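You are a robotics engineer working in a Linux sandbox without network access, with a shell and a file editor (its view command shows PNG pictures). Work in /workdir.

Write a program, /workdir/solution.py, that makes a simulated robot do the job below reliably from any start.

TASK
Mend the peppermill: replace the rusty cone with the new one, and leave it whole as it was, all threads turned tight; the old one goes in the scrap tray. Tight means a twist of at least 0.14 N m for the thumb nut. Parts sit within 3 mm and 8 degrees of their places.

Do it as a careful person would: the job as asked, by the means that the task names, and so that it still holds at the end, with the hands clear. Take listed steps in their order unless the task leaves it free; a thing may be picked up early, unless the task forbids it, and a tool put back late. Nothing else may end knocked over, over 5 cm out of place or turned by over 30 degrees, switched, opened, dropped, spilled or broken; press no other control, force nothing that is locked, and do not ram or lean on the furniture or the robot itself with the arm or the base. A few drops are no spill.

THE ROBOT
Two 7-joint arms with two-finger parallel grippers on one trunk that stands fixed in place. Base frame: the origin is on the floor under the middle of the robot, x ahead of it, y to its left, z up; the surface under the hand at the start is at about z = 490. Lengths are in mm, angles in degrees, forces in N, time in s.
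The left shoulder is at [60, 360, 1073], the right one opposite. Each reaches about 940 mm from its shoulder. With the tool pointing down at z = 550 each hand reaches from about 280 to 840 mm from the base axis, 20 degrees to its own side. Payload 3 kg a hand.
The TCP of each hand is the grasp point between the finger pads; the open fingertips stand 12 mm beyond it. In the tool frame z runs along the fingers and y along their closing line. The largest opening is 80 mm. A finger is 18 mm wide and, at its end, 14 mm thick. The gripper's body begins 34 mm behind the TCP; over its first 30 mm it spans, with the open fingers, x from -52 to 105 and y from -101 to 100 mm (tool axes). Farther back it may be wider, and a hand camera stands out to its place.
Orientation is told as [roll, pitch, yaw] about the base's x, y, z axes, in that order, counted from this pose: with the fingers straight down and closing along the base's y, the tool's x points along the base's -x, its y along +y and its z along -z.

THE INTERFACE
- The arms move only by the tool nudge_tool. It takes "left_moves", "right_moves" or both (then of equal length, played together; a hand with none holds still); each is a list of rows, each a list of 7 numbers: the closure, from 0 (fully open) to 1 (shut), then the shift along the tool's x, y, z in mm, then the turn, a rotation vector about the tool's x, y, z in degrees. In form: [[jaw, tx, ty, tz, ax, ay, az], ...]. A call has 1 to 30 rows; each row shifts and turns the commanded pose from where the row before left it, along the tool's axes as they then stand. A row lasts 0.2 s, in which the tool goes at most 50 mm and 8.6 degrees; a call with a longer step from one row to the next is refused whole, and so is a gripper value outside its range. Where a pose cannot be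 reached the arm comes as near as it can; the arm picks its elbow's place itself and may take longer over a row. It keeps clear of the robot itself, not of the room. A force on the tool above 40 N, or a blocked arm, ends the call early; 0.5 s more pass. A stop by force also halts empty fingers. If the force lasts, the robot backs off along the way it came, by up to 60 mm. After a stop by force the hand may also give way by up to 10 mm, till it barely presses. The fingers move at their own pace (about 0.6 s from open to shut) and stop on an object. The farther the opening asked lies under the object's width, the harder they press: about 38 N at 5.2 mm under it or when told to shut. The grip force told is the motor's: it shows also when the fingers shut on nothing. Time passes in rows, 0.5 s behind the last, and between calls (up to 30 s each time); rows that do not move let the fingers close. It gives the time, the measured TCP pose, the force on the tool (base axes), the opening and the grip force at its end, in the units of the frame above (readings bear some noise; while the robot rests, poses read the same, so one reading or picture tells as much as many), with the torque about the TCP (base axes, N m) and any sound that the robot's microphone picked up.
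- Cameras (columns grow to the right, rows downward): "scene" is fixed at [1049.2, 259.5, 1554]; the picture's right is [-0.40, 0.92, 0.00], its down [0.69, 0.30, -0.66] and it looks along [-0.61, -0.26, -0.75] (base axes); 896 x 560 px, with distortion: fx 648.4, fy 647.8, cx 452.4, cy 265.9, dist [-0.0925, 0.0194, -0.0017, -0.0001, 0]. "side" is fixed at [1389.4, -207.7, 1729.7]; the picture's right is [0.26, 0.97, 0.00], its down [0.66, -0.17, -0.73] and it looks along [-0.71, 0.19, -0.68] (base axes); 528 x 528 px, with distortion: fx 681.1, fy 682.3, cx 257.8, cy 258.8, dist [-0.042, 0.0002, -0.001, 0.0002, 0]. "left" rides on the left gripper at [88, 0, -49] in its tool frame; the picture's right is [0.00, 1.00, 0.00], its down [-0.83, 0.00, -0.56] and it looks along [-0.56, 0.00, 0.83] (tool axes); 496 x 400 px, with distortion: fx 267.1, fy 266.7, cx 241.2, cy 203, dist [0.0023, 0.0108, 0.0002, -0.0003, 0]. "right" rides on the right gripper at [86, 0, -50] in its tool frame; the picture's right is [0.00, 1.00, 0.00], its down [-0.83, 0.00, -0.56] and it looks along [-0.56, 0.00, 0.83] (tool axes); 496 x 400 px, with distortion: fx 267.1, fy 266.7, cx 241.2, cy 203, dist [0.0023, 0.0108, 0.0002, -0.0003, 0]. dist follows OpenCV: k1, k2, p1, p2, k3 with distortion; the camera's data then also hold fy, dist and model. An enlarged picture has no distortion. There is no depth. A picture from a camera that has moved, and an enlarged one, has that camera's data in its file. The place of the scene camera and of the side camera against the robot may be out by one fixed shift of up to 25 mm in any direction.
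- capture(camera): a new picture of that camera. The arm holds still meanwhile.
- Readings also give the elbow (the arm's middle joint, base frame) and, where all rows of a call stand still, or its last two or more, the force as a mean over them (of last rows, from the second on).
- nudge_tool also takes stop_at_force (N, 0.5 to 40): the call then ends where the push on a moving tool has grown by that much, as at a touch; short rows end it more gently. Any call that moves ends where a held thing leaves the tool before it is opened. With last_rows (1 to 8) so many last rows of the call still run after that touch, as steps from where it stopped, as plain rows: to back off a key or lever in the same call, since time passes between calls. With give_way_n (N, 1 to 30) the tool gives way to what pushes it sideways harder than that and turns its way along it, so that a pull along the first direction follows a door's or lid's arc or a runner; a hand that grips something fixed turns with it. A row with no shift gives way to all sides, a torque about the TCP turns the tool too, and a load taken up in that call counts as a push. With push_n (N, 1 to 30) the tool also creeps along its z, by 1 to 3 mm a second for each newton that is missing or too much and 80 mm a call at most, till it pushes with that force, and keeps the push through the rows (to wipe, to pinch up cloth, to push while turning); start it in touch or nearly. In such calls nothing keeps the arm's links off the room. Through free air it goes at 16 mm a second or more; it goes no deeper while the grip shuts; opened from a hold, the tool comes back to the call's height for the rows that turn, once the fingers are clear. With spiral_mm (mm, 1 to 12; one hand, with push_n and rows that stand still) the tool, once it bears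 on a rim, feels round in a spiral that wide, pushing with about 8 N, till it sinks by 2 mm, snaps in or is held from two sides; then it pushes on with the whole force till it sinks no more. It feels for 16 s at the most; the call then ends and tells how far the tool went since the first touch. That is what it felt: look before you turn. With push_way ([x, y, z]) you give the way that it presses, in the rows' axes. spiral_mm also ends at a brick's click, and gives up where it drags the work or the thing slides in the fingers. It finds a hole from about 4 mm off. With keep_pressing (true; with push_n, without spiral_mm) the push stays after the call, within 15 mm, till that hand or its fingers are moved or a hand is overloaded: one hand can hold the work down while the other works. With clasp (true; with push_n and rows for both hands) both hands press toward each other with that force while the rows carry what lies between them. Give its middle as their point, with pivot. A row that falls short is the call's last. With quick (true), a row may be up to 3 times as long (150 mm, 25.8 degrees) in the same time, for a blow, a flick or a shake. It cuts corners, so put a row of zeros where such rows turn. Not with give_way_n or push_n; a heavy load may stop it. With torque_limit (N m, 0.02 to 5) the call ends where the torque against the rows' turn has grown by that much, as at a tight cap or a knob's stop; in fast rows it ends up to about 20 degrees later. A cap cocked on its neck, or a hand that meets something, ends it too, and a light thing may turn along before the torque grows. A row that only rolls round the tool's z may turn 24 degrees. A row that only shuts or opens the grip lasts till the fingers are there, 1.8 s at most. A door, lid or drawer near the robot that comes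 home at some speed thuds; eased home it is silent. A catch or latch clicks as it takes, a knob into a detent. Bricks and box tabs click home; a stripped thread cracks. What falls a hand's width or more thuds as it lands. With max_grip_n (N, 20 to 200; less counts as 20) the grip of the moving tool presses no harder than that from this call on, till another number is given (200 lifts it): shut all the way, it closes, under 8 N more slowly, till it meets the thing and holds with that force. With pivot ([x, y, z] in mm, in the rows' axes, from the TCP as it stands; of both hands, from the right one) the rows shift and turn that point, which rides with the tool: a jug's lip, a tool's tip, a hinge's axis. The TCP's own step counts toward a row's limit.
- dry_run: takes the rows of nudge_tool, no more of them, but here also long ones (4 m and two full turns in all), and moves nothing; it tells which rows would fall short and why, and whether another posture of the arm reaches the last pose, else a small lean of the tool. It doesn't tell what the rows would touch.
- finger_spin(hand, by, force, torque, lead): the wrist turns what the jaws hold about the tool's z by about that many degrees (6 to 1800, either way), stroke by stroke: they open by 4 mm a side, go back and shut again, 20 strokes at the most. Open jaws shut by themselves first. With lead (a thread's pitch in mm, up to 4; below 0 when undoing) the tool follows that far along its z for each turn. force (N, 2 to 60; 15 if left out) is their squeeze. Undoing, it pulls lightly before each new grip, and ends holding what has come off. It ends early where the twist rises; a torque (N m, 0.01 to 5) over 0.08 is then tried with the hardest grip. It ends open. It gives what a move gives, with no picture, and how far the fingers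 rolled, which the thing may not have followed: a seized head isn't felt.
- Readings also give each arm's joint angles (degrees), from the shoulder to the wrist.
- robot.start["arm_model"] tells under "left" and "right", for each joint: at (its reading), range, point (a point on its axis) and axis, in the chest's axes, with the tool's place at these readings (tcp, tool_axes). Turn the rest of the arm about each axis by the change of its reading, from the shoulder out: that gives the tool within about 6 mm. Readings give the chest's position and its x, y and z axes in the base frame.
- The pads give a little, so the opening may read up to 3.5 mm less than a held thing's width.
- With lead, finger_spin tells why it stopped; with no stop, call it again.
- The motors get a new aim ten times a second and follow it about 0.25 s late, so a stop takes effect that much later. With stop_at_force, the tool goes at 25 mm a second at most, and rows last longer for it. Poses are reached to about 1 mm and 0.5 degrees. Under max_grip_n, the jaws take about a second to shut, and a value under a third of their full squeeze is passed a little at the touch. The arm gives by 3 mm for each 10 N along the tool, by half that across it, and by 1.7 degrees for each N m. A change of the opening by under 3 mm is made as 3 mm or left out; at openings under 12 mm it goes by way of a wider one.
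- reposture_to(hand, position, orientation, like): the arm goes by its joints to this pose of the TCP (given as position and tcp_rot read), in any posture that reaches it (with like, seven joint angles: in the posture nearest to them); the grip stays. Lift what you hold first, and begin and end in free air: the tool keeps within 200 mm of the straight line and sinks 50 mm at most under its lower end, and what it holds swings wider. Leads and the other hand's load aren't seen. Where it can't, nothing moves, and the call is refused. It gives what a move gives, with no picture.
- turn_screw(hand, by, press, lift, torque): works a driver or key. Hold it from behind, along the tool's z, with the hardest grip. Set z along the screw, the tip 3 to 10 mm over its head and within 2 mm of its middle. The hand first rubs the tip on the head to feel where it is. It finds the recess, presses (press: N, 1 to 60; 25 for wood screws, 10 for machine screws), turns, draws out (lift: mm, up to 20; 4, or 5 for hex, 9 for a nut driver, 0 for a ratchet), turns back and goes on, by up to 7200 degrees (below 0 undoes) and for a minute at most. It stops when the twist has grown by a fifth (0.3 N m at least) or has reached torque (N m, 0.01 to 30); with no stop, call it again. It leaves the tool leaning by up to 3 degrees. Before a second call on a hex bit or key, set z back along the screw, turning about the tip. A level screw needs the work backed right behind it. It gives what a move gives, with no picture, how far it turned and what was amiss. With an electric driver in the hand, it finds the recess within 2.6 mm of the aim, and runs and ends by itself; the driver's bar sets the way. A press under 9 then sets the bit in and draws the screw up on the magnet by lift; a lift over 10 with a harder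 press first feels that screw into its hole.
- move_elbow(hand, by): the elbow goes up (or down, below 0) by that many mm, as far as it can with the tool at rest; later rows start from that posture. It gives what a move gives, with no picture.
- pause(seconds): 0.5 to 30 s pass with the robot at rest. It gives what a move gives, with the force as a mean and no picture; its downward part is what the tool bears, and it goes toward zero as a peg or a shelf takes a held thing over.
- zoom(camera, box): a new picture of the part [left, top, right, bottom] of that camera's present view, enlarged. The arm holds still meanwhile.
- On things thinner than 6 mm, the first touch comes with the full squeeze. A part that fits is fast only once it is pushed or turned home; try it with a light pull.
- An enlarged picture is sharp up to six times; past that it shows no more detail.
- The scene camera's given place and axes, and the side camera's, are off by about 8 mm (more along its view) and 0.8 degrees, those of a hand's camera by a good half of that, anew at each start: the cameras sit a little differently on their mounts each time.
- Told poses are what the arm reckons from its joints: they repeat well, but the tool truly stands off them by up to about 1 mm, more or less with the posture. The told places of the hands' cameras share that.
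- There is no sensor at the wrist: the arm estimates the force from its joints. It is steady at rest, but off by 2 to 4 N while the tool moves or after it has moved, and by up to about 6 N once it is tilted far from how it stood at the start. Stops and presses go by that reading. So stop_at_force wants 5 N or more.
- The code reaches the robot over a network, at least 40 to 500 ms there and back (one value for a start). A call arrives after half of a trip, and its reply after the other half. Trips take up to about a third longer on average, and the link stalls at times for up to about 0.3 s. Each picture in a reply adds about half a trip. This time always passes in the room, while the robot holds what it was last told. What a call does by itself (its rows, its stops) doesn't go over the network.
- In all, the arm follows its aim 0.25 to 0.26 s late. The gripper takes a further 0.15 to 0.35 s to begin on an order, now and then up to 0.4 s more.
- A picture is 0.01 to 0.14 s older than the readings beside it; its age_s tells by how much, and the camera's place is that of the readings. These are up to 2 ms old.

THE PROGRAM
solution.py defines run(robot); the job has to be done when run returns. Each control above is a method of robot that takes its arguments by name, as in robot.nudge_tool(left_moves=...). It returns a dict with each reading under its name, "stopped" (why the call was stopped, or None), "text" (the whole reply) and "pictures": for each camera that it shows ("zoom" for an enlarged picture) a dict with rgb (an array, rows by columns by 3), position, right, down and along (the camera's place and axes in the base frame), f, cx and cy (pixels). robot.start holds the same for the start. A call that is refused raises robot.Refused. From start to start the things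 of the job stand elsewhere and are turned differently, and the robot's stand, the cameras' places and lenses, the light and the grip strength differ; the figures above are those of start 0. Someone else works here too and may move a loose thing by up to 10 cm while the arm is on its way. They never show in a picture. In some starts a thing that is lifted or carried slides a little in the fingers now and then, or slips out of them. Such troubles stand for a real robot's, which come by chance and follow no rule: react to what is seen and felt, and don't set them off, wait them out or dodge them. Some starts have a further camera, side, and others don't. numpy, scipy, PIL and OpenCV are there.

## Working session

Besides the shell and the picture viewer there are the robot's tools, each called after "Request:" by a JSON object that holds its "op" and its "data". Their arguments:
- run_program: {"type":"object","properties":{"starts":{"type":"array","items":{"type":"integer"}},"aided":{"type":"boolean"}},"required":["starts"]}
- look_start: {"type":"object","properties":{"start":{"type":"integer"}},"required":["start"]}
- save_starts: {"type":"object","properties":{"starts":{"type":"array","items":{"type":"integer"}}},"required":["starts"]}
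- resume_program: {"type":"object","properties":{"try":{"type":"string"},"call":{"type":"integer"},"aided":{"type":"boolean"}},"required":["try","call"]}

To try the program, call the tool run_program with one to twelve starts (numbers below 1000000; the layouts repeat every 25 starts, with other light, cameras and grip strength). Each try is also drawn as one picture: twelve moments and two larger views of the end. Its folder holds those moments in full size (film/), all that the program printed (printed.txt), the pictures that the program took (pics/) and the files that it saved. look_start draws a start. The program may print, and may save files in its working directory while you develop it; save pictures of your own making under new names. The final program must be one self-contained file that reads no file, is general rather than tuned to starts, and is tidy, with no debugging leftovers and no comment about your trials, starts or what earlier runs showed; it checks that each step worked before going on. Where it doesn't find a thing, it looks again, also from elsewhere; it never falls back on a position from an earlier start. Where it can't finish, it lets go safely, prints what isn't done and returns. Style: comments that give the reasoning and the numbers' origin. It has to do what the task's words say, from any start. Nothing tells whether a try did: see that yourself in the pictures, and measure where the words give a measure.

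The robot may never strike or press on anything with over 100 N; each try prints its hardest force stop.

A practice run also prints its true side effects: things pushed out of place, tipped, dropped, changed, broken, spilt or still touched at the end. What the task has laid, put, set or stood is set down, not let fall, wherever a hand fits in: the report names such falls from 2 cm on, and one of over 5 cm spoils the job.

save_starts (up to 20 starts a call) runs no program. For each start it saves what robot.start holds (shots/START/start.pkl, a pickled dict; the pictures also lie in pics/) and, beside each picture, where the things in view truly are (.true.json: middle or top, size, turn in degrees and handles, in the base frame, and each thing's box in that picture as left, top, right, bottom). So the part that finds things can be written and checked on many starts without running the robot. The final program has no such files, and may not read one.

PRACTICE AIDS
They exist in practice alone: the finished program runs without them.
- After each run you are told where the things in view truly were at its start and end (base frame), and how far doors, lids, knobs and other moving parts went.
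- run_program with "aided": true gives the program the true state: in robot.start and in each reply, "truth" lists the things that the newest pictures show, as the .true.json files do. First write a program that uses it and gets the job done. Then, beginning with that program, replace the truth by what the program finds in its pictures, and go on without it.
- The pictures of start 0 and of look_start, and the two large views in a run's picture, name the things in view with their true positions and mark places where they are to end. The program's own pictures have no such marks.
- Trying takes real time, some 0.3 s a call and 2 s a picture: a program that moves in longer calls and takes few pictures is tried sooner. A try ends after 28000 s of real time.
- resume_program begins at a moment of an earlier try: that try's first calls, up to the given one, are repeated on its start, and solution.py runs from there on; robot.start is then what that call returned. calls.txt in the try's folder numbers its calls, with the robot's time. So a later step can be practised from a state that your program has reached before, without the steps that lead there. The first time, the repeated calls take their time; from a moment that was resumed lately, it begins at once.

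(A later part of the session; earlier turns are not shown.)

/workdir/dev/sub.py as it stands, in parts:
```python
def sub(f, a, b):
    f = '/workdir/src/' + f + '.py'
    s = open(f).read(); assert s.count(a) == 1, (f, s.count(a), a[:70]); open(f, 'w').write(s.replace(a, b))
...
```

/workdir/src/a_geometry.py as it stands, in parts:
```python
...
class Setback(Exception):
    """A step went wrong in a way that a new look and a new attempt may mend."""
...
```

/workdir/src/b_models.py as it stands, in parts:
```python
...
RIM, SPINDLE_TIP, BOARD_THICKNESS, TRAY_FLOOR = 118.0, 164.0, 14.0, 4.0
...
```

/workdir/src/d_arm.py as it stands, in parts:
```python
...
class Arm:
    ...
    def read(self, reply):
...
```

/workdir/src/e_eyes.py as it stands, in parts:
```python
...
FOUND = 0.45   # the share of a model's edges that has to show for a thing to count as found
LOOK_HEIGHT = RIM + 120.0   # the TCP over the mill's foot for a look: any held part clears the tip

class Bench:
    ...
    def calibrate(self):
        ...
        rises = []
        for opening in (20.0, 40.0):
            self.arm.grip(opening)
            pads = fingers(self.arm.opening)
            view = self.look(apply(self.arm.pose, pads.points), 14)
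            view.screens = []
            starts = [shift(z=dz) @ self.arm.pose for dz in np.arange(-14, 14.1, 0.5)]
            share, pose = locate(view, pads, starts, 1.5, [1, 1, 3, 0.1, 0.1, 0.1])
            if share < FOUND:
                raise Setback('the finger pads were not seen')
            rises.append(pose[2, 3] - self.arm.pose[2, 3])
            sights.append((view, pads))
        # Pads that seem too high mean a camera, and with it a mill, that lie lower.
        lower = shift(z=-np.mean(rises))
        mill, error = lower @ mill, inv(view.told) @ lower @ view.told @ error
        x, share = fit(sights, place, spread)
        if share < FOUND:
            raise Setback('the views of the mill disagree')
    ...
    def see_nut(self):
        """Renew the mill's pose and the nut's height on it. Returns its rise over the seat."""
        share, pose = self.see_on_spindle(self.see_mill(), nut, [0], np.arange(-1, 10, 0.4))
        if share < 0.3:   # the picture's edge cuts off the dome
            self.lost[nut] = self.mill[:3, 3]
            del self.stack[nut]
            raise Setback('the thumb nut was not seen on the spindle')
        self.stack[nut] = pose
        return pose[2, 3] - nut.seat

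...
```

```bash
cd /workdir && cat src/f_job.py
```

```text
# ------------------------------------------------------------------------------------- handling

HOVER = 55.0    # the TCP's height over a grip for the last look


class Handler(Bench):
    """Taking parts and putting them down. After a Setback each step goes on from what is so."""

    def __init__(self, robot):
        super().__init__(robot)
        self.other = Arm(robot, 'right')
        self.yaws = {}   # how each part sat on the spindle at first

    def insist(self, step, *arguments):
        for _ in range(6):
            try:
                return step(*arguments)
            except Setback as setback:
                print(f'Trying again: {setback}.')
        raise Failure(f'it gave up at "{step.__name__.replace("_", " ")}"')

    # ----- taking and letting go

    def grasps(self, part, pose):
        """Tool poses that hold an upright part, the handiest first."""
        now = self.arm.coordinates(self.arm.aim)[3]
        for lean in (0, 10, -10, 20, -20) if part.shape is CONE else (0,):
            poses = [pose @ shift(z=part.grip) @ turn(z=skew) @ turn(y=lean) @ DOWN
                     for skew in part.skews]
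            if part is not crank:
                poses.sort(key=lambda grasp: abs(self.arm.coordinates(grasp)[3] - now))
            yield from poses

    def over_spindle(self, part, grasp):
        """From a grasp of the seated part, the pose in which its foot is 5 mm over the tip."""
        return shift(z=SPINDLE_TIP + 5 - part.seat) @ grasp

    def seating(self, part, hold, exact=False):
        """The tool pose that seats a part held like this, turned as it was if that can be."""
        for yaw in sorted(range(0, 1 if exact else 360, part.period), key=lambda a: abs(wrap(a))):
            pose = self.mill @ shift(z=part.seat) @ turn(z=self.yaws[part] + yaw) @ inv(hold)
            if self.arm.reaches(pose) and self.arm.reaches(self.over_spindle(part, pose)):
                return pose
        return None

    def fits(self, grasp, opening, part):
        """Whether the arm reaches a grasp and can come straight down to it."""
        return all(self.arm.reaches(pose) and self.clearance(pose, opening, [part], False) > 0.3
                   for pose in (shift(z=rise) @ grasp for rise in (0, 25, HOVER)))

    def close_on(self, part, pose, grasp):
        """Come down around the part, shut the fingers and check that they hold it."""
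        opening = self.arm.asked
        self.move(shift(z=28) @ grasp)
        if self.arm.feel(grasp, 7.0):
            self.move(shift(z=HOVER) @ grasp)
            raise Setback(f'the fingers met something at the {part.name}')
        self.arm.play([grasp] * 2)
        self.arm.grip(0.0)
        if abs(self.arm.opening - part.width) > 2.5:
            self.arm.grip(opening)
            self.move(shift(z=HOVER) @ grasp)
            raise Setback(f'the fingers did not close on the {part.name}')
        self.note_hold(part, pose)

    def note_hold(self, part, pose):
        self.stack.pop(part, None)
        self.loose.pop(part, None)
        self.held, self.hold, self.grip_width = part, inv(self.arm.pose) @ pose, self.arm.opening
        # The pads draw it onto their middle plane.
        between = part.handle if 25 < self.askew() < 135 else (0, 0, part.grip)
        self.hold[1, 3] -= apply(self.hold, between)[1]

    def askew(self):
        """The angle between the held part's axis and the hand's."""
        return tilt(self.hold @ DOWN)

    def let_go(self):
        self.held = None
        self.arm.grip(self.grip_width + 14)
        self.move(self.arm.within_reach(shift(z=HOVER) @ self.arm.aim, 0))

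    def take_off(self, part):
        """Lift a part off the spindle."""
        self.arm.asked = part.width + 14
        for _ in range(2):
            pose = self.place(part)
            grasp = next((g for g in self.grasps(part, pose) if self.arm.reaches(g)
                          and self.arm.reaches(self.over_spindle(part, g))), None)
            if grasp is None:
                raise Failure(f'the {part.name} is out of reach')
            self.travel(self.arm.within_reach(shift(z=LOOK_HEIGHT - part.seat - part.grip) @ grasp))
            self.see_mill()
            if part is crank:
                self.see_crank()
            change = self.place(part) @ inv(pose)
            if abs(bearing(change[:3, 0])) < 10:
                break
        self.close_on(part, self.place(part), change @ grasp)
        self.heed(self.arm.feel(self.over_spindle(part, self.arm.aim), 10.0))

    def choose_grasp(self, part, pose):
        """A grasp on the table; if it can be, one from which the part is seated as it sat."""
        upright = tilt(pose) < 45
        grasps = self.grasps(part, pose) if upright else self.fallen_grasps(part, pose)
        grasps = [grasp for grasp in grasps if self.fits(grasp, part.width + 14, part)]
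        if not grasps:
            raise Failure(f'the hand cannot get at the {part.name}')
        if upright and part in (bridge, wheel, crank):
            return min(grasps, key=lambda grasp: [
                self.seating(part, inv(grasp) @ pose, exact) is None for exact in (True, False)])
        return grasps[0]

    def pick_up(self, part):
        """Take a part from the table, after a look from right above it."""
        for _ in range(4):
            pose = self.loose[part]
            grasp = self.choose_grasp(part, pose)
            self.arm.asked = part.width + 14
            self.travel(shift(z=HOVER) @ grasp)
            seen = self.see_close(part, pose, 12)
            if seen is None:
                self.search(part, pose[:3, 3])
                continue
            self.loose[part] = seen
            if apart(seen, pose) < 4 and abs(bearing((seen @ inv(pose))[:3, 0])) < 5:
                self.close_on(part, seen, seen @ inv(pose) @ grasp)
                self.move(shift(z=25) @ self.arm.aim)
                return
        raise Setback(f'the {part.name} did not stay where it was seen')

    # ----- parts that have fallen over

    def fallen_grasps(self, part, pose):
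        """Grasps of a part that lies on its side or upside down."""
        floor = apply(pose, part.shape.points)[:, 2].min()
        if tilt(pose) > 135:
            yield from self.grasps(part, shift(*pose[:2, 3], floor) @ turn(z=bearing(pose[:3, 0])))
            return
        # The hand leans toward the part's top as far as the table lets it. Away from the camera's
        # side it has 18 degrees more room than toward it, and as much less when it sets it down.
        x, y, z = apply(pose, part.handle)
        for less, (lean, swing) in itertools.product((0, 4, 8), ((39, 0), (21, 180))):
            a = math.radians(lean - less)
            yield (shift(x, y, max(z, floor + 12 * math.cos(a) + 9 * math.sin(a) + 1.5))
                   @ turn(z=bearing(pose[:3, 2])) @ turn(y=lean - less) @ turn(z=swing) @ DOWN)

    def stand_up(self, part):
        """Swing the hand over and set the part on the edge of its foot; let go, it rocks upright.

        A cone's weight lies 13 mm over a foot of 17 mm radius, so it does so from up to 51 degrees;
        the other parts are about as steady.
        """
        axis = np.cross(inv(self.hold)[:3, 2], [0, 0, -1])
        for lean in range(20, 43, 3):
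            pose = turn(*(lean * axis / np.linalg.norm(axis)))
            pose = shift(z=-apply(pose, part.shape.points)[:, 2].min()) @ pose
            if self.clearance(shift(-2000, 0, self.table()) @ pose @ inv(self.hold), 40,
                              load=False) > 0.5:
                break
        self.set_on_table(part, pose)

    def turn_over(self, part):
        """Pass an upside-down part to the right hand, which takes it from its top side."""
        left, right, home = self.arm, self.other, self.other.aim
        middle = np.array([self.mill[0, 3] - 230, 0, self.table() + 190])
        self.travel(tool(middle, 0))
        self.move(tool(middle, 0, (-90, 0)))
        self.see_hold()
        pose = left.pose @ self.hold
        # The right fingers go crosswise to the left ones on the nut, beside them on the bridge.
        if part is bridge:
            grasp = tool(apply(pose, [0, 0, 11]) - [36, 0, 0], 0, (90, 0))
        else:
            grasp = tool(apply(pose, [0, 0, part.grip]), -90, (90, 0))
        right.asked = part.width + 14
        try:
            if right.move(grasp @ shift(z=-120), grasp @ shift(z=-35)) or right.feel(grasp, 7.0):
                right.move(grasp @ shift(z=-120))
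                raise Setback('the hands met')
            right.grip(0.0)
            self.held = None
            left.grip(self.grip_width + 14)
            left.move(left.aim @ shift(z=-60), tool(middle + [0, 430, 100], 0))
            self.arm = right
            self.note_hold(part, pose)
            self.grip_width = 20.0   # the narrowest that is passed is the bridge's bar
            self.move(tool(middle, 0))
            while self.held:
                with contextlib.suppress(Setback):
                    self.set_on_table(part)
        finally:
            self.arm = left
            right.move(shift(z=max(middle[2] - right.aim[2, 3], 0)) @ right.aim, home)

    # ----- putting down

    def lower(self, goal, speed=10.0):
        """Go down till the load meets something. Returns how far over the goal that was."""
        stopped = self.arm.feel(shift(z=-6) @ goal, 6.0, speed)
        self.check_fingers()
        return self.arm.pose[2, 3] - goal[2, 3] if stopped else -math.inf

    def set_on_table(self, part, rest=UPRIGHT):
        """Set the held part down on bare table near the mill, with room for the hand."""
        now = bearing((self.arm.aim @ self.hold @ inv(rest))[:3, 0])
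        others = self.things(but=[BOARD])
        for spot, swing in itertools.product(self.spots, (0, 45, -45, 90, -90, 135, -135, 180)):
            pose = shift(*spot, self.table()) @ turn(z=now + swing) @ rest
            points, goal = apply(pose, part.shape.points), pose @ inv(self.hold)
            # If the part has slid up between the fingers, their tips meet the table first.
            tips = apply(goal, [(x, y, 12) for x in (-9, 9) for y in (-40, 40)])[:, 2].min()
            goal = shift(z=max(self.table() + 1 - tips, 0)) @ goal
            if (self.bare(points).min() > 25 and self.arm.slack(goal) > 40
                    and all(shape.gap(apply(inv(at), points)).min() > 50 for shape, at in others)
                    and self.fits(goal, part.width + 14, part)
                    and self.clearance(shift(z=15) @ goal, 60, load=False) > 12):
                break
        else:
            raise Failure(f'there is no room for the {part.name}')
        # The last 50 mm are felt for, in case something has been put there.
        self.travel(shift(z=50) @ goal)
        stopped = self.arm.feel(shift(z=10) @ goal, 6.0)
        self.check_fingers()
        if stopped or abs(self.lower(goal)) > 5.9:
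            self.spots = [other for other in self.spots if np.linalg.norm(other - spot) > 40]
            self.move(shift(z=30) @ self.arm.aim)
            raise Setback(f'the {part.name} did not meet the table where it should')
        self.loose[part] = (shift(*(self.arm.pose @ self.hold)[:2, 3], self.table())
                            @ turn(z=now + swing) @ part.rests[0][0])
        self.let_go()


# ------------------------------------------------------------------------------------------ job

STROKE = 300.0  # the last joint runs through 328 degrees
TIGHT = 0.14    # N m


class Mender(Handler):
    """The steps of the job."""

    def take(self, part):
        """Get a part into the fingers, upright, from wherever it is."""
        for _ in range(6):
            if part in self.lost:
                self.find_lost(part)
            if part in self.loose:
                self.pick_up(part)
            elif part is nut and part in self.stack:
                self.unscrew()
            elif part in self.stack:
                self.take_off(part)
            if self.askew() < 25:
                return
            self.see_hold()
            (self.stand_up if self.askew() < 135 else self.turn_over)(part)
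        raise Failure(f'the {part.name} cannot be set upright')

    def park(self, part):
        self.take(part)
        self.see_hold()
        self.set_on_table(part)

    def scrap(self):
        """Stand the rusty cone in the tray, as near its middle as the arm can."""
        self.take(old_cone)
        for _ in range(4):
            if tray in self.lost:
                self.search(tray, self.lost[tray])
            pose = self.loose[tray]
            self.travel(self.arm.within_reach(shift(z=90) @ self.tray_goal(), 0))
            seen = self.see_close(tray, pose, 15)
            if seen is None:
                self.search(tray, pose[:3, 3])
                continue
            self.loose[tray] = seen
            self.see_hold()
            goal = self.tray_goal()
            self.travel(shift(z=30) @ goal)
            self.move(shift(z=10) @ goal)
            if abs(self.lower(goal)) > 5.9:
                self.move(shift(z=40) @ self.arm.aim)
                continue
            self.loose[old_cone] = shift(*(self.arm.pose @ self.hold)[:2, 3],
                                         seen[2, 3] + TRAY_FLOOR)
            self.let_go()
            return
        raise Setback('the rusty cone did not reach the floor of the tray')

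    def tray_goal(self):
        middle = self.loose[tray] @ shift(z=TRAY_FLOOR)
        outward = bearing(middle[:3, 3] - self.arm.shoulder)
        now = bearing((self.arm.aim @ self.hold)[:3, 0])
        # The floor of 84 x 104 mm leaves the skirt 25 and 35 mm to each side.
        places = list(itertools.product((0, 15, -15), (0, 25, -25)))
        for lean, place in itertools.product((0, 8, 16), places):
            foot = apply(middle, [*place, 16.7 * math.sin(math.radians(lean))])
            for way, swing in itertools.product((0, 40, -40) if lean else (0,),
                                                sorted(range(-180, 180, 20), key=abs)):
                goal = (shift(*foot) @ turn(z=outward + way) @ turn(y=-lean)
                        @ turn(z=now + swing - outward - way) @ inv(self.hold))
                if self.arm.slack(goal) > 8 and self.fits(goal, 30, old_cone):
                    return goal
        raise Failure('the hand cannot get at the tray')

    def put_on(self, part):
        """Thread a part onto the spindle and lower it to its seat."""
        self.take(part)
        self.travel(self.arm.within_reach(shift(z=LOOK_HEIGHT - part.seat - part.grip)
                                          @ self.aim_at_seat(part)))
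        self.see_mill()
        self.see_hold()
        goal = self.aim_at_seat(part)
        over = self.over_spindle(part, goal)
        self.move(over)
        self.arm.play([self.arm.aim] * 3)
        # The arm is good to a millimetre and a bore has 0.3 mm of play. The chamfers make up the
        # rest: the arm gives 1 mm sideways to 7 N, which takes about twice that push on them.
        stopped = self.arm.feel(shift(z=-13) @ over, 14.0, 10.0)
        stopped = stopped or self.arm.feel(shift(z=5) @ goal, 9.0)
        self.check_fingers()
        rise = self.arm.pose[2, 3] - goal[2, 3] if stopped else self.lower(goal)
        if rise > 2.5 or rise < -6:
            self.heed(self.arm.feel(over, 10.0))
            raise Setback(f'the {part.name} did not go down to its seat')
        yaw = bearing((inv(self.mill) @ goal @ self.hold)[:3, 0])
        self.stack[part] = shift(z=part.seat) @ turn(z=yaw)
        self.let_go()

    def aim_at_seat(self, part):
        goal = self.seating(part, self.hold)
        if goal is None:
            raise Failure(f'the {part.name} cannot be brought to its seat')
        return goal

    # ----- the nut

    def rise(self):
        return self.stack[nut][2, 3] - nut.seat

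    def around_nut(self, rise, swing):
        """The tool on the spindle's axis, swung from the middle of the last joint's range."""
        point = self.mill[:3, 3] + [0, 0, nut.seat + nut.grip + rise]
        return tool(point, self.arm.middle_yaw(point) + swing)

    def roll(self, angle, rise=0.0, **options):
        """Turn the hand about its own axis, rising evenly; above zero undoes the nut."""
        count = max(math.ceil(abs(angle) / 23), 1)
        return self.arm.play([shift(z=rise * share) @ self.arm.aim @ turn(z=-angle * share)
                              for share in np.arange(1, count + 1) / count], **options)

    def twist(self, angle, extra=0.0):
        """Turn the nut, following its thread. A jam ends the turn before it can drag the mill."""
        lead = angle / 360 * PITCH
        self.stack[nut] = shift(z=lead) @ self.stack[nut]
        return self.roll(angle, lead + extra, torque_limit=0.45 if angle > 0 else 0.3)

    def grip_nut(self, swing):
        """Wind the open hand to swing, renew the nut's rise, and shut the fingers on it."""
        self.arm.grip(nut.width + 14)
        if apart(self.arm.aim, self.mill) > 3 or self.arm.aim[2, 3] > self.place(nut)[2, 3] + 30:
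            self.travel(self.arm.within_reach(self.around_nut(70, swing)))
            self.see_mill()
            self.move(self.around_nut(30, swing))
            self.heed(self.arm.feel(self.around_nut(self.rise(), swing), 7.0))
        else:
            self.heed(self.roll(self.arm.coordinates(self.around_nut(0, swing))[3]
                                - self.arm.coordinates(self.arm.aim)[3]))
        self.move(self.around_nut(self.rise(), swing))
        self.move(self.around_nut(self.see_nut(), swing))
        self.arm.grip(0.0)
        if abs(self.arm.opening - nut.width) > 2.5:
            self.arm.grip(nut.width + 14)
            raise Setback('the fingers did not close on the thumb nut')

    def unscrew(self):
        """Undo the nut stroke by stroke, and lift it off as soon as a light pull finds it free."""
        for _ in range(16):
            self.grip_nut(-STROKE / 2)
            hold = inv(self.arm.pose) @ self.place(nut)
            # Near the thread's end the hand runs ahead of it, to keep the free nut off the tip.
            ahead = 0.8 if self.rise() > THREAD - 2.5 else 0.0
            self.twist(STROKE, ahead)
            low = self.arm.aim
            if ahead and not self.arm.feel(shift(z=8) @ low, 6.0, 10.0):
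                self.note_hold(nut, self.arm.pose @ hold)
                self.grip_width = nut.width
                self.check_fingers()
                self.move(self.arm.within_reach(self.around_nut(25, STROKE / 2), 0))
                return
            if ahead:
                self.move(shift(z=-ahead) @ low)
        raise Failure('the thumb nut does not come off')

    def start_nut(self):
        """Set the nut on the spindle's tip and give it its first turn."""
        self.take(nut)
        self.travel(self.arm.within_reach(self.around_nut(70, STROKE / 2)))
        self.see_mill()
        self.see_hold()
        turned = self.around_nut(0, STROKE / 2) @ self.hold
        axis = shift(*self.mill[:3, 3]) @ shift(z=SPINDLE_TIP) @ turn(z=bearing(turned[:3, 0]))
        goal = axis @ inv(self.hold)
        self.move(shift(z=5) @ goal)
        self.arm.play([self.arm.aim] * 3)
        if abs(self.lower(goal)) > 4:
            self.move(shift(z=20) @ goal)
            raise Setback('the thumb nut did not meet the spindle')
        # Another millimetre keeps it pressed on the tip with about 3 N.
        axis[2, 3] += self.arm.aim[2, 3] - goal[2, 3] - 1.0
        self.arm.play([axis @ shift(z=-angle / 360 * PITCH) @ turn(z=-angle) @ inv(self.hold)
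                       for angle in np.linspace(0, STROKE, 39)[1:]], torque_limit=0.3)
        self.check_fingers()
        self.held, self.stack[nut] = None, shift(z=nut.seat + THREAD - 1)

    def screw_down(self):
        """Run the nut down to a third of a turn short of its seat."""
        if nut in self.lost:
            self.find_lost(nut)
        if nut not in self.stack:
            self.start_nut()
        for _ in range(14):
            self.grip_nut(STROKE / 2)
            left = self.rise() / PITCH * 360
            if left < 170:
                self.arm.grip(nut.width + 14)
                return
            # As long as the thread may not have caught, the hand presses lightly.
            self.twist(-min(STROKE, left - 120), -1.0 if self.rise() > THREAD - 0.7 else 0.0)
            self.idle_torques.append(self.arm.torque[2])
        raise Failure('the thumb nut does not run down its thread')

    def tighten(self):
        """Turn the nut on in small steps till its twist is well over what is asked.

        The pads slip at 0.25 to 0.5 N m, so nothing is overdone. One reading is good to 0.06 N m,
        hence the mean of four, taken against the readings with the nut running free.
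        """
        self.grip_nut(STROKE / 2)
        idle = np.mean(self.idle_torques)
        # Pressed down by 2 mm, about 7 N, the mill holds more twist before it turns along.
        self.move(shift(z=-2) @ self.arm.aim)
        torques, yaw = [0.0] * 3, bearing(self.mill[:3, 0])
        for _ in range(int(STROKE / 10)):
            self.heed(self.roll(-10, -0.1))
            torques.append(self.arm.torque[2] - idle)
            if np.mean(torques[-4:]) > 1.7 * TIGHT:
                break
            if torques[-1] > TIGHT / 2:
                self.see_mill()
                if wrap(yaw - bearing(self.mill[:3, 0])) > 10:
                    break
        self.arm.grip(nut.width + 14)
        self.move(shift(z=40) @ self.arm.aim)
        if np.mean(torques[-3:]) < 1.25 * TIGHT:
            raise Setback('the thumb nut is not tight')

    def crank_yaw(self):
        """Look at the mill from above. Returns the crank's yaw against it."""
        self.travel(self.vantage(self.mill[:3, 3], LOOK_HEIGHT + 15))
        self.see_mill()
        self.see_crank()
        return bearing(self.stack[crank][:3, 0])

    def set_crank(self, yaw):
        """Nudge the loose crank to this yaw, with the fingers astride its arm."""
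        for _ in range(3):
            start = self.crank_yaw()
            angle = wrap(yaw - start)
            if abs(angle) < 2.5:
                return
            path = [self.mill @ turn(z=start + a) @ shift(35, 0, crank.seat + 14)
                    for a in np.linspace(0, angle, 2 + int(abs(angle) / 4))]
            # Leaning the hand 6 degrees gains 20 mm of reach.
            choices = [[pose @ turn(x=lean) @ turn(z=swing) @ DOWN for pose in path]
                       for lean in (0, 6, -6) for swing in (0, 180)]
            poses = next((poses for poses in choices if all(map(self.arm.reaches, poses))), None)
            if poses is None:
                return
            self.arm.asked = 28.0
            self.move(self.arm.within_reach(shift(z=60) @ poses[0], 0), shift(z=20) @ poses[0])
            self.heed(self.arm.feel(poses[0], 7.0))
            self.arm.grip(14.5)   # the arm is 12.7 mm wide
            self.heed(self.arm.play(poses + poses[-1:] * 2))
            self.arm.grip(28.0)
            self.move(self.arm.within_reach(shift(z=60) @ self.arm.aim, 0))

    def fasten(self):
        """Screw the nut on tight, with the crank where it was."""
        drag = 4.0   # the nut takes the crank along by about this much as it seats
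        for _ in range(3):
            self.insist(self.screw_down)
            self.insist(self.set_crank, self.yaws[crank] + drag)
            self.insist(self.tighten)
            off = wrap(self.insist(self.crank_yaw) - self.yaws[crank])
            if abs(off) < 6:
                return
            drag -= off
            self.insist(self.grip_nut, 0)
            self.twist(120)
        raise Failure('the crank does not stay in its place')

    # ----- the whole

    def take_stock(self):
        """Note how bridge and crank stand, and find the board, the tray and the new cone."""
        self.stack = {part: shift(z=part.seat) for part in (old_cone, wheel, nut)}
        _, pose = self.see_on_spindle(self.see_mill(), bridge, (0, 90), [0])
        self.mill = self.mill @ turn(z=90 * round(bearing(pose[:3, 0]) / 90))
        self.stack[bridge] = shift(z=bridge.seat)
        self.see_crank()
        self.yaws = {part: bearing(pose[:3, 0]) for part, pose in self.stack.items()}
        self.yaws[new_cone] = 0.0
        self.idle_torques = []
        self.survey()
        self.search(tray, self.mill[:3, 3] + [0, -150, 0])
        self.search(new_cone, self.mill[:3, 3] + [0, 150, 0])

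    def mend(self):
        self.other.move(shift(-100, -230, 0) @ self.other.aim)
        self.insist(self.calibrate)
        self.insist(self.take_stock)
        for part in (nut, crank, wheel, bridge):
            self.insist(self.park, part)
        self.insist(self.scrap)
        for part in (new_cone, bridge, wheel, crank):
            self.insist(self.put_on, part)
        self.fasten()


def run(robot):
    Mender(robot).mend()
```

```bash
cd /workdir && cat dev/build.sh dev/debug.py dev/p3.py dev/lg.sh dev/sub.py; for s in 0 1 2 4 6 8; do echo == $s; cat runs/016_start$s/printed.txt | head -20; done; ls runs/016_start8
```

```text
#!/bin/bash
cd /workdir; cat src/a_geometry.py src/b_models.py src/b2_parts.py src/c_vision.py src/d_arm.py src/e_eyes.py $(ls src/f_job.py 2>/dev/null) "$@" > solution.py; python3 -m py_compile solution.py && wc -l solution.py


# =========================================================================== dev logging
import pickle, time as _time
np.set_printoptions(suppress=True, precision=2, linewidth=200)
LOG = []; STATE = dict(t=0.0, calls=0, truth={})
NAMES = {id(MILL): 'MILL', id(TRAY): 'TRAY', id(CONE): 'CONE', id(BRIDGE): 'BRIDGE', id(WHEEL): 'WHEEL', id(CRANK): 'CRANK', id(NUT): 'NUT', id(BOARD): 'BOARD'}
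def _p(p): return '[%.2f %.2f %.2f y%.1f t%.1f]' % (*p[:3, 3], bearing(p[:3, 0]), tilt(p))
OUT = open('log.txt', 'w')
def say(*a): print('%d|%.0f' % (STATE['calls'], STATE['t']), *a, file=OUT, flush=True)
class Spy:
    def __init__(s, robot): s.r = robot; s.start = robot.start; s.Refused = robot.Refused
    def __getattr__(s, k):
        f = getattr(s.r, k)
        def call(**kw):
            r = f(**kw); STATE['calls'] += 1; STATE['t'] = r.get('time_s', STATE['t']); STATE['reply'] = r
            for o in r.get('truth') or []:
                if isinstance(o, dict) and 'centre' in o: STATE['truth'][o['name']] = o
            if k == 'nudge_tool':
                extra = [l for l in r['text'].split('\n') if not l.startswith(('left_', 'right_', 'chest', 'time_s', 'left joints', 'right joints', 'stops so far'))]; extra = [l.replace('the force on the tool changed by as much as was asked; the commanded pose now lies on the row\'s line, as far along as the tool got', 'TOUCH') for l in extra]
                rows = kw.get('left_moves') or kw.get('right_moves')
                h = 'left' if 'left_moves' in kw else 'right'
                say((' N%d' if h == 'left' else ' R%d') % len(rows), {a: b for a, b in kw.items() if not a.endswith('moves')} or '', r[h + '_position'], r[h + '_tcp_rot'], 'F', r[h + '_wrist_force'], 'Tz', r[h + '_wrist_torque'][2], 'o', r[h + '_opening'], r[h + '_gripper_force'], extra or '')
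            return r
        return call
_vinit = View.__init__
def _vi(s, picture, error=np.eye(4)):
    _vinit(s, picture, error); s.picture, s.error, s.call = picture, error, STATE['calls']
View.__init__ = _vi
def record(tag, view, shape, pose, share, **kw):
    pic = dict(view.picture); pic['rgb'] = cv2.imencode('.png', pic['rgb'])[1]
    b = STATE.get('bench')
    LOG.append(dict(tag=tag, call=view.call, pic=pic, error=view.error, shape=NAMES.get(id(shape), 'PADS'), pose=pose, share=share,
                    screens=[(NAMES.get(id(s), 'FINGERS'), p) for s, p in view.screens], tool=b.arm.pose.copy(), opening=b.arm.opening, truth=dict(STATE['truth']), **kw))
_locate = locate
def locate(view, shape, poses, *a, **kw):
    import sys
    t = _time.time(); share, pose = _locate(view, shape, poses, *a, **kw); who = sys._getframe(1).f_code.co_name
    say('SEE', who, NAMES.get(id(shape), 'PADS'), '%.2f' % share, _p(pose), '%.1fs' % (_time.time() - t)); record(who, view, shape, pose, share)
    return share, pose
_binit = Bench.__init__
def _bi(s, robot): _binit(s, robot); STATE['bench'] = s
Bench.__init__ = _bi
_sinit = Setback.__init__
def _si(s, *a): _sinit(s, *a); say('SETBACK', *a)
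Setback.__init__ = _si
_amove = Arm.move
def _am(s, *g):
    r = _amove(s, *g); d = inv(g[-1]) @ s.pose
    if np.linalg.norm(d[:3, 3]) > 0.7 or tilt(d) > 0.4: say('RESID', d[:3, 3], round(tilt(d), 2))
    return r
Arm.move = _am
def wrapped(fn):
    def run(robot):
        import traceback
        try: fn(Spy(robot))
        except Exception: say(traceback.format_exc()); print('EXC', traceback.format_exc().strip().split('\n')[-1][-200:])
        finally: pickle.dump(LOG, open('log.pkl', 'wb'))
    return run
_see_hold = Bench.see_hold
def _sh(s):
    h = s.hold.copy(); _see_hold(s); f = lambda h: np.r_[apply(h, [0, 0, s.held.grip]), Rotation.from_matrix((h @ DOWN)[:3, :3]).as_euler('zyx', degrees=True)]
    say('HOLD', s.held.name, f(h), '->', f(s.hold))
Bench.see_hold = _sh
_refine = refine
def refine(view, shape, pose, *a, **kw):
    import sys
    share, p = _refine(view, shape, pose, *a, **kw); who = sys._getframe(1).f_code.co_name
    if who == 'see_hold': say('SEE tight', NAMES.get(id(shape)), '%.2f' % share, _p(p)); record('tight', view, shape, p, share)
    return share, p
_insist = Handler.insist
def _in(s, step, *a):
    say('STEP', step.__name__, *[getattr(x, 'name', x) for x in a]); return _insist(s, step, *a)
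Handler.insist = _in
_lower = Handler.lower
def _lo(s, *a, **k):
    r = _lower(s, *a, **k); say('CONTACT %.2f' % r); return r
Handler.lower = _lo
_cal = Bench.calibrate
def _ca(b):
    _cal(b); say('CAL', b.error[:3, 3], Rotation.from_matrix(b.error[:3, :3]).as_rotvec(degrees=True), _p(b.mill))
Bench.calibrate = _ca

def probe(robot):
    b = Mender(robot); b.mend(); say('DONE'); print('DONE')
run = wrapped(probe)
#!/bin/bash
# lg.sh run from to [grep -v pattern]
awk -F'|' -v a=$2 -v b=$3 '$1+0>=a && $1+0<=b' /workdir/runs/$1/log.txt | grep -v "${4:-RESID}" | sed -e "s/{'stop_at_force': \([0-9.]*\)}/sf\1/; s/'stopped in row \([0-9]*\) (left hand): TOUCH'/TOUCH\1/; s/, / /g; s/ [0-9.]*s$//" | cut -c1-${5:-170}
def sub(f, a, b):
    f = '/workdir/src/' + f + '.py'
    s = open(f).read(); assert s.count(a) == 1, (f, s.count(a), a[:70]); open(f, 'w').write(s.replace(a, b))
def between(f, a, b, new):
    f = '/workdir/src/' + f + '.py'
    s = open(f).read(); i = s.index(a); j = s.index(b, i) if b else len(s); open(f, 'w').write(s[:i] + new + s[j:])
== 0
Trying again: the new cone slipped out of the fingers.
DONE
== 1
DONE
== 2
DONE
== 4
DONE
== 6
DONE
== 8
Trying again: the crank was not seen in the fingers.
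Trying again: the bridge slipped out of the fingers.
EXC <run_path>.Failure: the hand cannot get at the bridge
calls.txt
film
film.png
log.pkl
log.txt
pics
printed.txt
solution.py
```

```bash
cd /workdir && grep -n "STEP\|SETBACK\|HOLD\|CONTACT" runs/016_start8/log.txt | cut -c1-170 | tail -50
```

```text
2:1|2 STEP _ca
20:16|37 STEP take_stock
33:28|62 STEP park thumb nut
109:86|176 HOLD thumb nut [-0.16  0.    0.13 75.93  0.   -0.  ] -> [ 0.26  0.53 -0.1  75.93 -0.81  0.04]
114:89|186 CONTACT -0.15
117:91|189 STEP park crank
128:100|205 SETBACK the crank was not seen in the fingers
131:101|205 HOLD crank [-0.07  0.   -0.73  0.06  0.   -0.2 ] -> [-0.45  0.54 -1.12  0.14  4.81 -0.23]
135:104|215 CONTACT -1.30
139:106|218 STEP park setting wheel
151:114|231 HOLD setting wheel [  -0.21   -0.     -0.55 -179.97    0.1    -0.  ] -> [  -0.62    0.69   -0.94 -179.99    0.22    0.37]
156:117|241 CONTACT -0.54
159:119|244 STEP park bridge
169:127|257 HOLD bridge [   0.08   -0.     -0.04 -179.97    0.1     0.1 ] -> [  -1.17    0.33    0.03 -179.85    0.28    0.29]
174:130|267 CONTACT 2.14
178:132|270 STEP scrap
190:142|289 HOLD rusty cone [  0.64   0.    -0.63 135.07  -0.2   -0.3 ] -> [  0.35   0.7   -0.9  135.11  -0.34   0.09]
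194:145|296 CONTACT 0.92
197:147|298 STEP put_on new cone
212:157|316 HOLD new cone [   0.28    0.      0.32 -135.2    -0.08    0.15] -> [   0.72    0.69    0.42 -135.2    -0.26    0.06]
218:162|327 CONTACT 0.07
221:164|330 STEP put_on bridge
231:172|347 SETBACK the bridge slipped out of the fingers
252:    say('STEP', step.__name__, *[getattr(x, 'name', x) for x in a]); return _insist(s, step, *a)
```

```bash
cd /workdir && grep -n "STEP\|SETBACK\|HOLD\|CONTACT" runs/016_start0/log.txt | cut -c1-170 | tail -52
```

```text
2:1|3 STEP _ca
22:16|42 STEP take_stock
38:30|78 STEP park thumb nut
111:88|213 HOLD thumb nut [-0.25 -0.   -0.04 29.18  0.    0.1 ] -> [-0.08  0.07  0.02 29.18 -0.43  0.05]
116:91|224 CONTACT 0.06
120:93|227 STEP park crank
131:102|244 HOLD crank [ 0.4   0.    0.35 -0.15  0.   -0.  ] -> [-0.41  0.29 -0.47 -0.    4.81 -0.1 ]
136:105|256 CONTACT -0.53
140:107|259 STEP park setting wheel
151:115|274 HOLD setting wheel [-0.16 -0.    0.11 89.79  0.   -0.1 ] -> [-0.42 -0.32  0.08 89.79  0.05 -0.01]
155:118|285 CONTACT -0.07
158:120|288 STEP park bridge
169:128|305 HOLD bridge [   0.03   -0.      0.06 -179.77   -0.1    -0.  ] -> [   0.3     0.05    0.42 -179.65   -0.23   -0.09]
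173:131|316 CONTACT 2.14
176:133|319 STEP scrap
189:143|339 HOLD rusty cone [  -0.41    0.     -0.28 -179.86   -0.1    -0.1 ] -> [  -0.32    0.16   -0.41 -179.86   -0.38   -0.05]
193:146|348 CONTACT -0.00
196:148|352 STEP put_on new cone
206:155|366 SETBACK the new cone slipped out of the fingers
226:170|401 HOLD new cone [  0.26   0.     0.51 -75.18  19.97   0.25] -> [ -0.14   0.12   0.34 -74.89  20.1    0.1 ]
232:175|414 CONTACT 0.58
235:177|418 STEP put_on bridge
250:187|438 HOLD bridge [  0.22   0.    -0.19 179.93  -0.03   0.09] -> [ -0.16  -0.34  -0.29 179.9   -0.23   0.02]
257:192|450 CONTACT -0.31
260:194|454 STEP put_on setting wheel
273:204|471 HOLD setting wheel [  -0.21   -0.      0.15 -179.82    0.01   -0.04] -> [  -0.37    0.19    3.78 -179.83   -0.12   -0.07]
279:209|483 CONTACT -0.09
283:211|486 STEP put_on crank
296:221|507 HOLD crank [-0.63  0.   -0.09 -0.04  0.08 -0.31] -> [-0.82 -0.18  0.43 -0.13  2.13 -0.51]
302:226|518 CONTACT -0.35
305:228|522 STEP screw_down
318:238|541 HOLD thumb nut [-0.63  0.    0.01  0.13  0.07 -0.2 ] -> [-0.75  0.12  2.15  0.13  0.06 -0.12]
322:241|548 CONTACT -0.50
387:292|663 STEP set_crank 183.76655578547513
402:304|686 STEP tighten
470:369|760 STEP crank_yaw
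```

```bash
cd /workdir && dev/lg.sh 016_start8 96 102; echo; dev/lg.sh 016_start8 164 190 | head -40; echo; dev/lg.sh 016_start0 148 171
```

```text
96|200  N7 sf7.0 [769.5 11.3 939.7] [0.0 -0.3 -114.1] F [1.4 0.0 1.1] Tz 0.07 o 37.1 0.0 
97|201  N2  [769.5 11.3 940.0] [0.1 -0.3 -114.1] F [1.5 0.0 1.0] Tz 0.08 o 37.1 0.1 
98|203  N1  [769.0 11.3 939.4] [-0.2 0.0 -114.0] F [1.5 0.8 -0.1] Tz -0.04 o 22.7 33.0 
99|205  N7 sf10.0 [769.4 11.0 966.5] [-0.2 0.0 -114.0] F [1.3 0.4 1.2] Tz 0.03 o 22.7 33.2 
100|205 SEE tight CRANK 0.42 [769.79 10.67 953.88 y-113.8 t3.6]
100|205 SEE see_hold CRANK 0.46 [770.19 11.46 954.19 y-114.1 t4.8]
100|205 SETBACK the crank was not seen in the fingers
101|205 SEE tight CRANK 0.42 [769.80 10.66 953.89 y-113.8 t3.6]
101|205 SEE see_hold CRANK 0.47 [770.18 11.40 954.17 y-114.1 t4.8]
101|205 HOLD crank [-0.07  0.   -0.73  0.06  0.   -0.2 ] -> [-0.45  0.54 -1.12  0.14  4.81 -0.23]
102|210  N17  [578.3 -35.5 834.3] [-0.3 -4.7 -114.3] F [0.7 0.9 -1.0] Tz -0.04 o 22.7 33.0 

164|330  N5  [768.1 11.0 972.4] [0.1 0.1 -73.1] F [3.0 1.0 0.9] Tz 0.05 o 27.9 0.0 
164|330 STEP put_on bridge
165|335  N20  [754.6 284.2 840.0] [0.0 0.1 -163.0] F [1.0 0.7 0.8] Tz 0.04 o 41.9 0.0 
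166|335 SEE see_close BRIDGE 0.71 [754.45 283.74 770.18 y16.9 t0.5]
167|337  N4  [754.5 284.1 812.6] [0.1 -0.3 -163.0] F [-1.6 0.6 1.2] Tz -0.04 o 41.9 0.1 
168|339  N7 sf7.0 [753.9 284.4 784.2] [0.1 -0.3 -163.0] F [2.4 0.2 0.6] Tz 0.12 o 41.9 0.2 
169|340  N2  [753.9 284.4 784.4] [0.1 -0.3 -163.0] F [2.5 0.2 0.4] Tz 0.12 o 41.9 0.0 
170|342  N1  [753.9 284.3 784.4] [0.1 -0.3 -163.0] F [2.3 0.1 0.4] Tz 0.08 o 27.4 33.3 
171|343  N4  [754.0 284.1 809.6] [0.1 -0.3 -163.0] F [-0.3 -0.7 -1.7] Tz -0.1 o 27.4 32.7 
172|347  N16  [757.2 67.9 1022.1] [-0.2 0.0 -126.5] F [1.7 0.4 0.9] Tz -0.06 o 0.0 24.6 ['heard: thud' 'stopped in row 13 (left hand): the held thing left the tool; the c
172|347 SETBACK the bridge slipped out of the fingers
173|348  N1  [757.4 68.5 1022.3] [-0.2 0.0 -126.5] F [1.1 1.0 0.3] Tz -0.05 o 40.0 0.2 
174|352  N19  [755.2 18.4 1022.2] [0.0 0.1 -26.2] F [2.0 0.5 1.6] Tz 0.07 o 40.0 0.1 
175|352 SEE see_mill MILL 0.69 [768.32 12.05 784.62 y62.1 t0.0]
176|352 SEE see_on_spindle BRIDGE 0.08 [768.65 11.97 904.42 y74.9 t0.1]
177|361  N9  [756.8 68.4 1084.9] [0.2 0.1 -22.6] F [1.8 -1.1 -0.1] Tz -0.13 o 40.0 0.1 
179|361 SEE see_lying BRIDGE 0.70 [752.10 121.29 784.54 y31.1 t2.0]
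179|361 SEE see_lying BRIDGE 0.67 [751.91 121.52 797.56 y31.2 t177.7]
180|361 SEE see_close BRIDGE 0.68 [752.14 121.27 784.38 y31.0 t1.3]
180|361 Traceback (most recent call last):

148|352  N5  [683.0 -123.9 887.7] [0.0 0.4 -69.0] F [0.4 0.3 -1.5] Tz -0.14 o 27.8 0.0 
148|352 STEP put_on new cone
149|357  N19  [739.9 168.5 883.9] [-0.1 -19.9 -75.2] F [-0.1 -0.7 -0.3] Tz 0.08 o 27.8 0.0 
150|357 SEE see_close CONE 0.73 [738.76 168.81 784.33 y-0.0 t0.2]
151|359  N4  [739.5 168.3 856.6] [-0.1 -19.9 -75.2] F [-0.4 -0.2 -0.6] Tz 0.16 o 27.8 0.0 
152|362  N7 sf7.0 [739.2 168.6 829.4] [-0.1 -19.9 -75.2] F [0.5 -1.9 -0.5] Tz 0.16 o 27.8 0.1 
153|363  N2  [739.2 168.6 829.6] [-0.1 -19.9 -75.2] F [0.5 -1.9 -0.4] Tz 0.15 o 27.8 0.1 
154|365  N1  [739.2 168.6 829.5] [0.0 -19.9 -75.2] F [0.3 -2.0 -0.4] Tz 0.16 o 14.0 37.6 
155|366  N4  [739.2 169.3 853.9] [-0.1 -19.9 -75.2] F [-0.6 -0.8 -0.1] Tz 0.02 o 0.0 29.4 ['stopped in row 4 (left hand): the held thing left the tool; the commanded pose
155|366 SETBACK the new cone slipped out of the fingers
156|368  N1  [739.3 169.2 854.0] [-0.1 -19.9 -75.2] F [-0.4 -0.8 -0.1] Tz 0.01 o 40.0 0.1 
157|373  N21  [739.7 169.2 1084.2] [0.1 -0.3 -15.7] F [-1.5 -0.4 -1.3] Tz -0.13 o 40.0 0.0 
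159|373 SEE see_lying CONE 0.62 [739.44 168.32 784.12 y-0.0 t0.3]
159|373 SEE see_lying CONE 0.40 [744.23 128.01 786.97 y-69.6 t104.0]
160|373 SEE see_close CONE 0.68 [739.58 168.39 784.05 y-0.0 t0.4]
161|386  N20  [739.5 167.3 884.3] [-0.1 -19.5 -75.1] F [0.7 0.0 0.2] Tz 0.09 o 28.1 0.0 
162|386 SEE see_close CONE 0.78 [739.05 168.61 784.33 y-0.1 t0.2]
163|388  N4  [739.0 168.1 857.9] [-0.1 -19.9 -75.1] F [0.8 -0.4 0.0] Tz 0.07 o 28.1 0.1 
164|390  N7 sf7.0 [738.9 168.2 829.9] [-0.1 -19.9 -75.1] F [0.2 -1.1 0.3] Tz 0.25 o 28.1 0.1 
165|392  N2  [738.8 168.3 829.9] [-0.1 -19.9 -75.1] F [0.3 -1.1 0.0] Tz 0.25 o 28.1 0.1 
166|393  N1  [738.7 168.3 829.9] [0.4 -19.8 -75.3] F [-0.2 -0.2 -0.6] Tz 0.17 o 13.8 37.8 
167|395  N4  [738.4 168.0 854.9] [0.4 -19.9 -75.3] F [0.3 -0.3 -1.6] Tz -0.22 o 13.8 37.8 
168|401  N27  [722.5 48.2 1022.5] [0.3 -19.9 35.7] F [-0.5 0.3 -1.9] Tz -0.12 o 13.8 38.3 
169|401 SEE see_mill MILL 0.60 [722.44 49.20 783.84 y110.8 t0.0]
170|401 SEE tight CONE 0.57 [722.42 48.47 977.23 y110.7 t0.3]
170|401 SEE see_hold CONE 0.57 [722.60 48.60 977.19 y110.7 t0.2]
170|401 HOLD new cone [  0.26   0.     0.51 -75.18  19.97   0.25] -> [ -0.14   0.12   0.34 -74.89  20.1    0.1 ]
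171|405  N4  [722.8 48.8 998.5] [0.3 -19.9 35.7] F [-0.4 -0.3 -2.3] Tz -0.04 o 13.8 38.3 
```

```bash
cd /workdir && for s in 0 1 2 4 6; do echo == $s; awk '/STEP tighten/{f=1} /STEP crank_yaw/{f=0} f' runs/016_start$s/log.txt | grep " N[0-9]" | sed -e 's/.*Tz //; s/ o.*//' | tr '\n' ' '; echo; grep -c "STEP tighten" runs/016_start$s/log.txt; done
```

```text
== 0
-0.01 0.07 -0.05 0.06 0.01 0.01 0.02 0.02 0.03 0.19 0.23 0.09 0.08 0.21 0.12 0.17 0.21 0.2 0.18 0.06 0.2 0.26 0.23 0.17 0.24 0.3 0.11 0.15 0.33 0.14 -0.01 0.18 0.3 0.13 0.07 0.27 0.33 -0.01 -0.04 -0.31 
1
== 1
0.04 0.15 0.2 0.2 0.23 0.26 0.26 0.24 0.22 0.14 0.13 0.03 0.22 0.17 0.28 0.36 0.14 0.31 0.33 0.37 0.18 0.06 -0.26 
1
== 2
0.04 0.09 0.11 0.09 0.09 0.05 0.08 0.09 0.16 0.26 0.28 0.36 0.42 0.18 0.01 
1
== 4
-0.03 0.1 0.1 0.07 0.07 0.07 0.11 0.1 0.11 0.14 0.21 0.2 0.2 0.37 0.26 0.31 0.12 0.03 
1
== 6
-0.05 0.18 0.06 0.16 0.15 0.1 0.1 0.11 0.3 0.36 0.45 0.41 0.07 0.06 
1
```

```bash
cd /workdir && dev/lg.sh 016_start0 304 372 | cut -c1-130 | awk 'NR<24 || NR>60'; ls runs/016_start0; grep -n "Tz" runs/016_start0/log.txt | awk -F'|' '{split($1,a,":"); if (a[2]>=243 && a[2]<=292) print}' | grep torque_limit | sed -e 's/.*Tz //; s/ o.*//' | tr '\n' ' '
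```

```text
304|686 SEE see_on_spindle CRANK 0.58 [722.69 49.42 925.99 y-66.8 t1.6]
304|686 STEP tighten
305|690  N1  [722.5 49.5 1036.4] [0.0 -0.2 -25.2] F [-0.3 -0.2 -1.2] Tz -0.01 o 40.3 0.1 
306|694  N20  [722.3 49.1 1024.6] [-0.2 -0.2 79.7] F [0.9 -0.4 -0.3] Tz 0.07 o 40.3 0.1 
307|694 SEE see_mill MILL 0.78 [722.42 49.58 784.04 y110.9 t0.0]
308|697  N4  [722.5 49.3 984.5] [-0.2 -0.2 79.7] F [1.0 -0.6 -0.6] Tz -0.05 o 40.3 0.0 
309|699  N7 sf7.0 [722.2 49.5 954.4] [0.2 0.0 80.1] F [-0.4 -0.3 -0.2] Tz 0.06 o 40.3 0.1 
310|700  N1  [722.5 49.6 954.8] [0.1 -0.1 80.1] F [-1.2 0.1 -0.3] Tz 0.01 o 40.3 0.1 
311|700 SEE see_mill MILL 0.77 [722.40 49.38 784.08 y110.7 t0.0]
311|700 SEE see_on_spindle NUT 0.74 [722.36 49.02 940.56 y110.7 t0.2]
312|703  N4  [722.5 49.6 954.8] [0.1 -0.1 80.1] F [-1.3 0.0 -0.5] Tz 0.01 o 40.3 0.0 
313|705  N1  [722.4 49.5 954.8] [0.2 -0.1 80.1] F [-1.6 -0.2 -0.6] Tz 0.02 o 26.5 37.7 
314|706  N4  [722.4 49.5 954.8] [0.1 -0.1 80.1] F [-1.8 0.1 2.5] Tz 0.02 o 26.5 38.0 
315|707  N1  [722.4 49.5 954.7] [0.1 -0.1 70.0] F [-0.4 1.1 2.5] Tz 0.03 o 26.5 38.2 
316|708  N1  [722.5 49.5 954.7] [0.1 0.0 60.2] F [-2.7 -0.5 3.2] Tz 0.19 o 26.5 38.4 
317|708 SEE see_mill MILL 0.72 [722.58 49.35 783.92 y110.8 t0.0]
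318|710  N1  [722.6 49.4 954.7] [0.2 0.0 50.3] F [-0.3 0.2 2.7] Tz 0.23 o 26.5 37.9 
319|710 SEE see_mill MILL 0.71 [722.64 49.37 784.10 y110.8 t0.0]
320|712  N1  [723.0 49.6 954.5] [-0.2 0.0 40.3] F [1.5 -1.1 2.3] Tz 0.09 o 26.5 38.1 
321|713  N1  [723.2 49.6 954.4] [-0.2 0.0 30.5] F [0.5 -1.0 2.5] Tz 0.08 o 26.3 38.1 
322|714  N1  [722.8 49.2 954.2] [-0.2 -0.1 20.6] F [-1.1 -0.4 3.0] Tz 0.21 o 26.0 38.2 
323|714 SEE see_mill MILL 0.62 [722.43 49.08 784.01 y111.1 t0.0]
324|716  N1  [722.8 49.2 954.0] [-0.2 -0.2 10.5] F [1.1 -2.3 1.7] Tz 0.12 o 26.5 38.0 
362|752  N1  [722.3 49.1 950.7] [0.0 0.2 170.1] F [0.7 -2.7 -1.0] Tz 0.07 o 26.0 37.6 
363|753  N1  [722.4 49.0 950.6] [0.0 0.2 160.5] F [0.8 -1.4 0.2] Tz 0.27 o 26.0 37.9 
364|753 SEE see_mill MILL 0.77 [722.32 49.56 784.33 y110.2 t0.0]
365|755  N1  [722.3 49.0 950.5] [0.0 0.2 150.6] F [0.2 -0.6 0.6] Tz 0.33 o 26.5 38.1 
366|755 SEE see_mill MILL 0.80 [722.24 49.56 784.26 y110.1 t0.0]
367|756  N1  [722.2 49.0 950.4] [0.0 0.3 140.0] F [0.6 -3.0 1.0] Tz -0.01 o 26.5 38.1 
368|758  N1  [722.4 49.5 949.8] [-0.1 0.0 139.9] F [0.3 -1.4 -0.1] Tz -0.04 o 40.3 0.1 
369|760  N4  [722.4 49.6 990.1] [-0.1 0.0 139.9] F [0.4 -0.9 -1.3] Tz -0.31 o 40.3 0.0 
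369|760 STEP crank_yaw
370|767  N30  [723.1 49.2 1037.1] [-0.1 -0.1 -25.0] F [-0.2 -0.7 -0.6] Tz -0.03 o 40.3 0.2 
371|768  N2  [723.1 49.3 1036.8] [-0.1 0.0 -25.2] F [-0.1 -1.2 -0.3] Tz -0.01 o 40.3 0.1 
372|768 SEE see_mill MILL 0.80 [722.27 49.42 784.09 y110.2 t0.0]
calls.txt
film
film.png
log.pkl
log.txt
pics
printed.txt
solution.py
-0.01 -0.02 0.04 -0.04 0.04 0.08 0.03 
```

```bash
cd /workdir && python3 - <<'E'
exec(open('dev/sub.py').read())
sub('e_eyes', """        if share < FOUND:
            raise Setback(f'the {part.name} was not seen in the fingers')""", """        if share < GLIMPSED:
            raise Setback(f'the {part.name} was not seen in the fingers')""")
sub('e_eyes', "        if share < 0.3:   # the picture's edge cuts off the dome\n", "        if share < GLIMPSED:\n")
sub('e_eyes', "LOOK_HEIGHT = RIM", "GLIMPSED = 0.3   # the same between the fingers, where the picture's edge cuts off a part of it\nLOOK_HEIGHT = RIM")
E
dev/build.sh dev/debug.py dev/p3.py
```

```text
1635 solution.py
```

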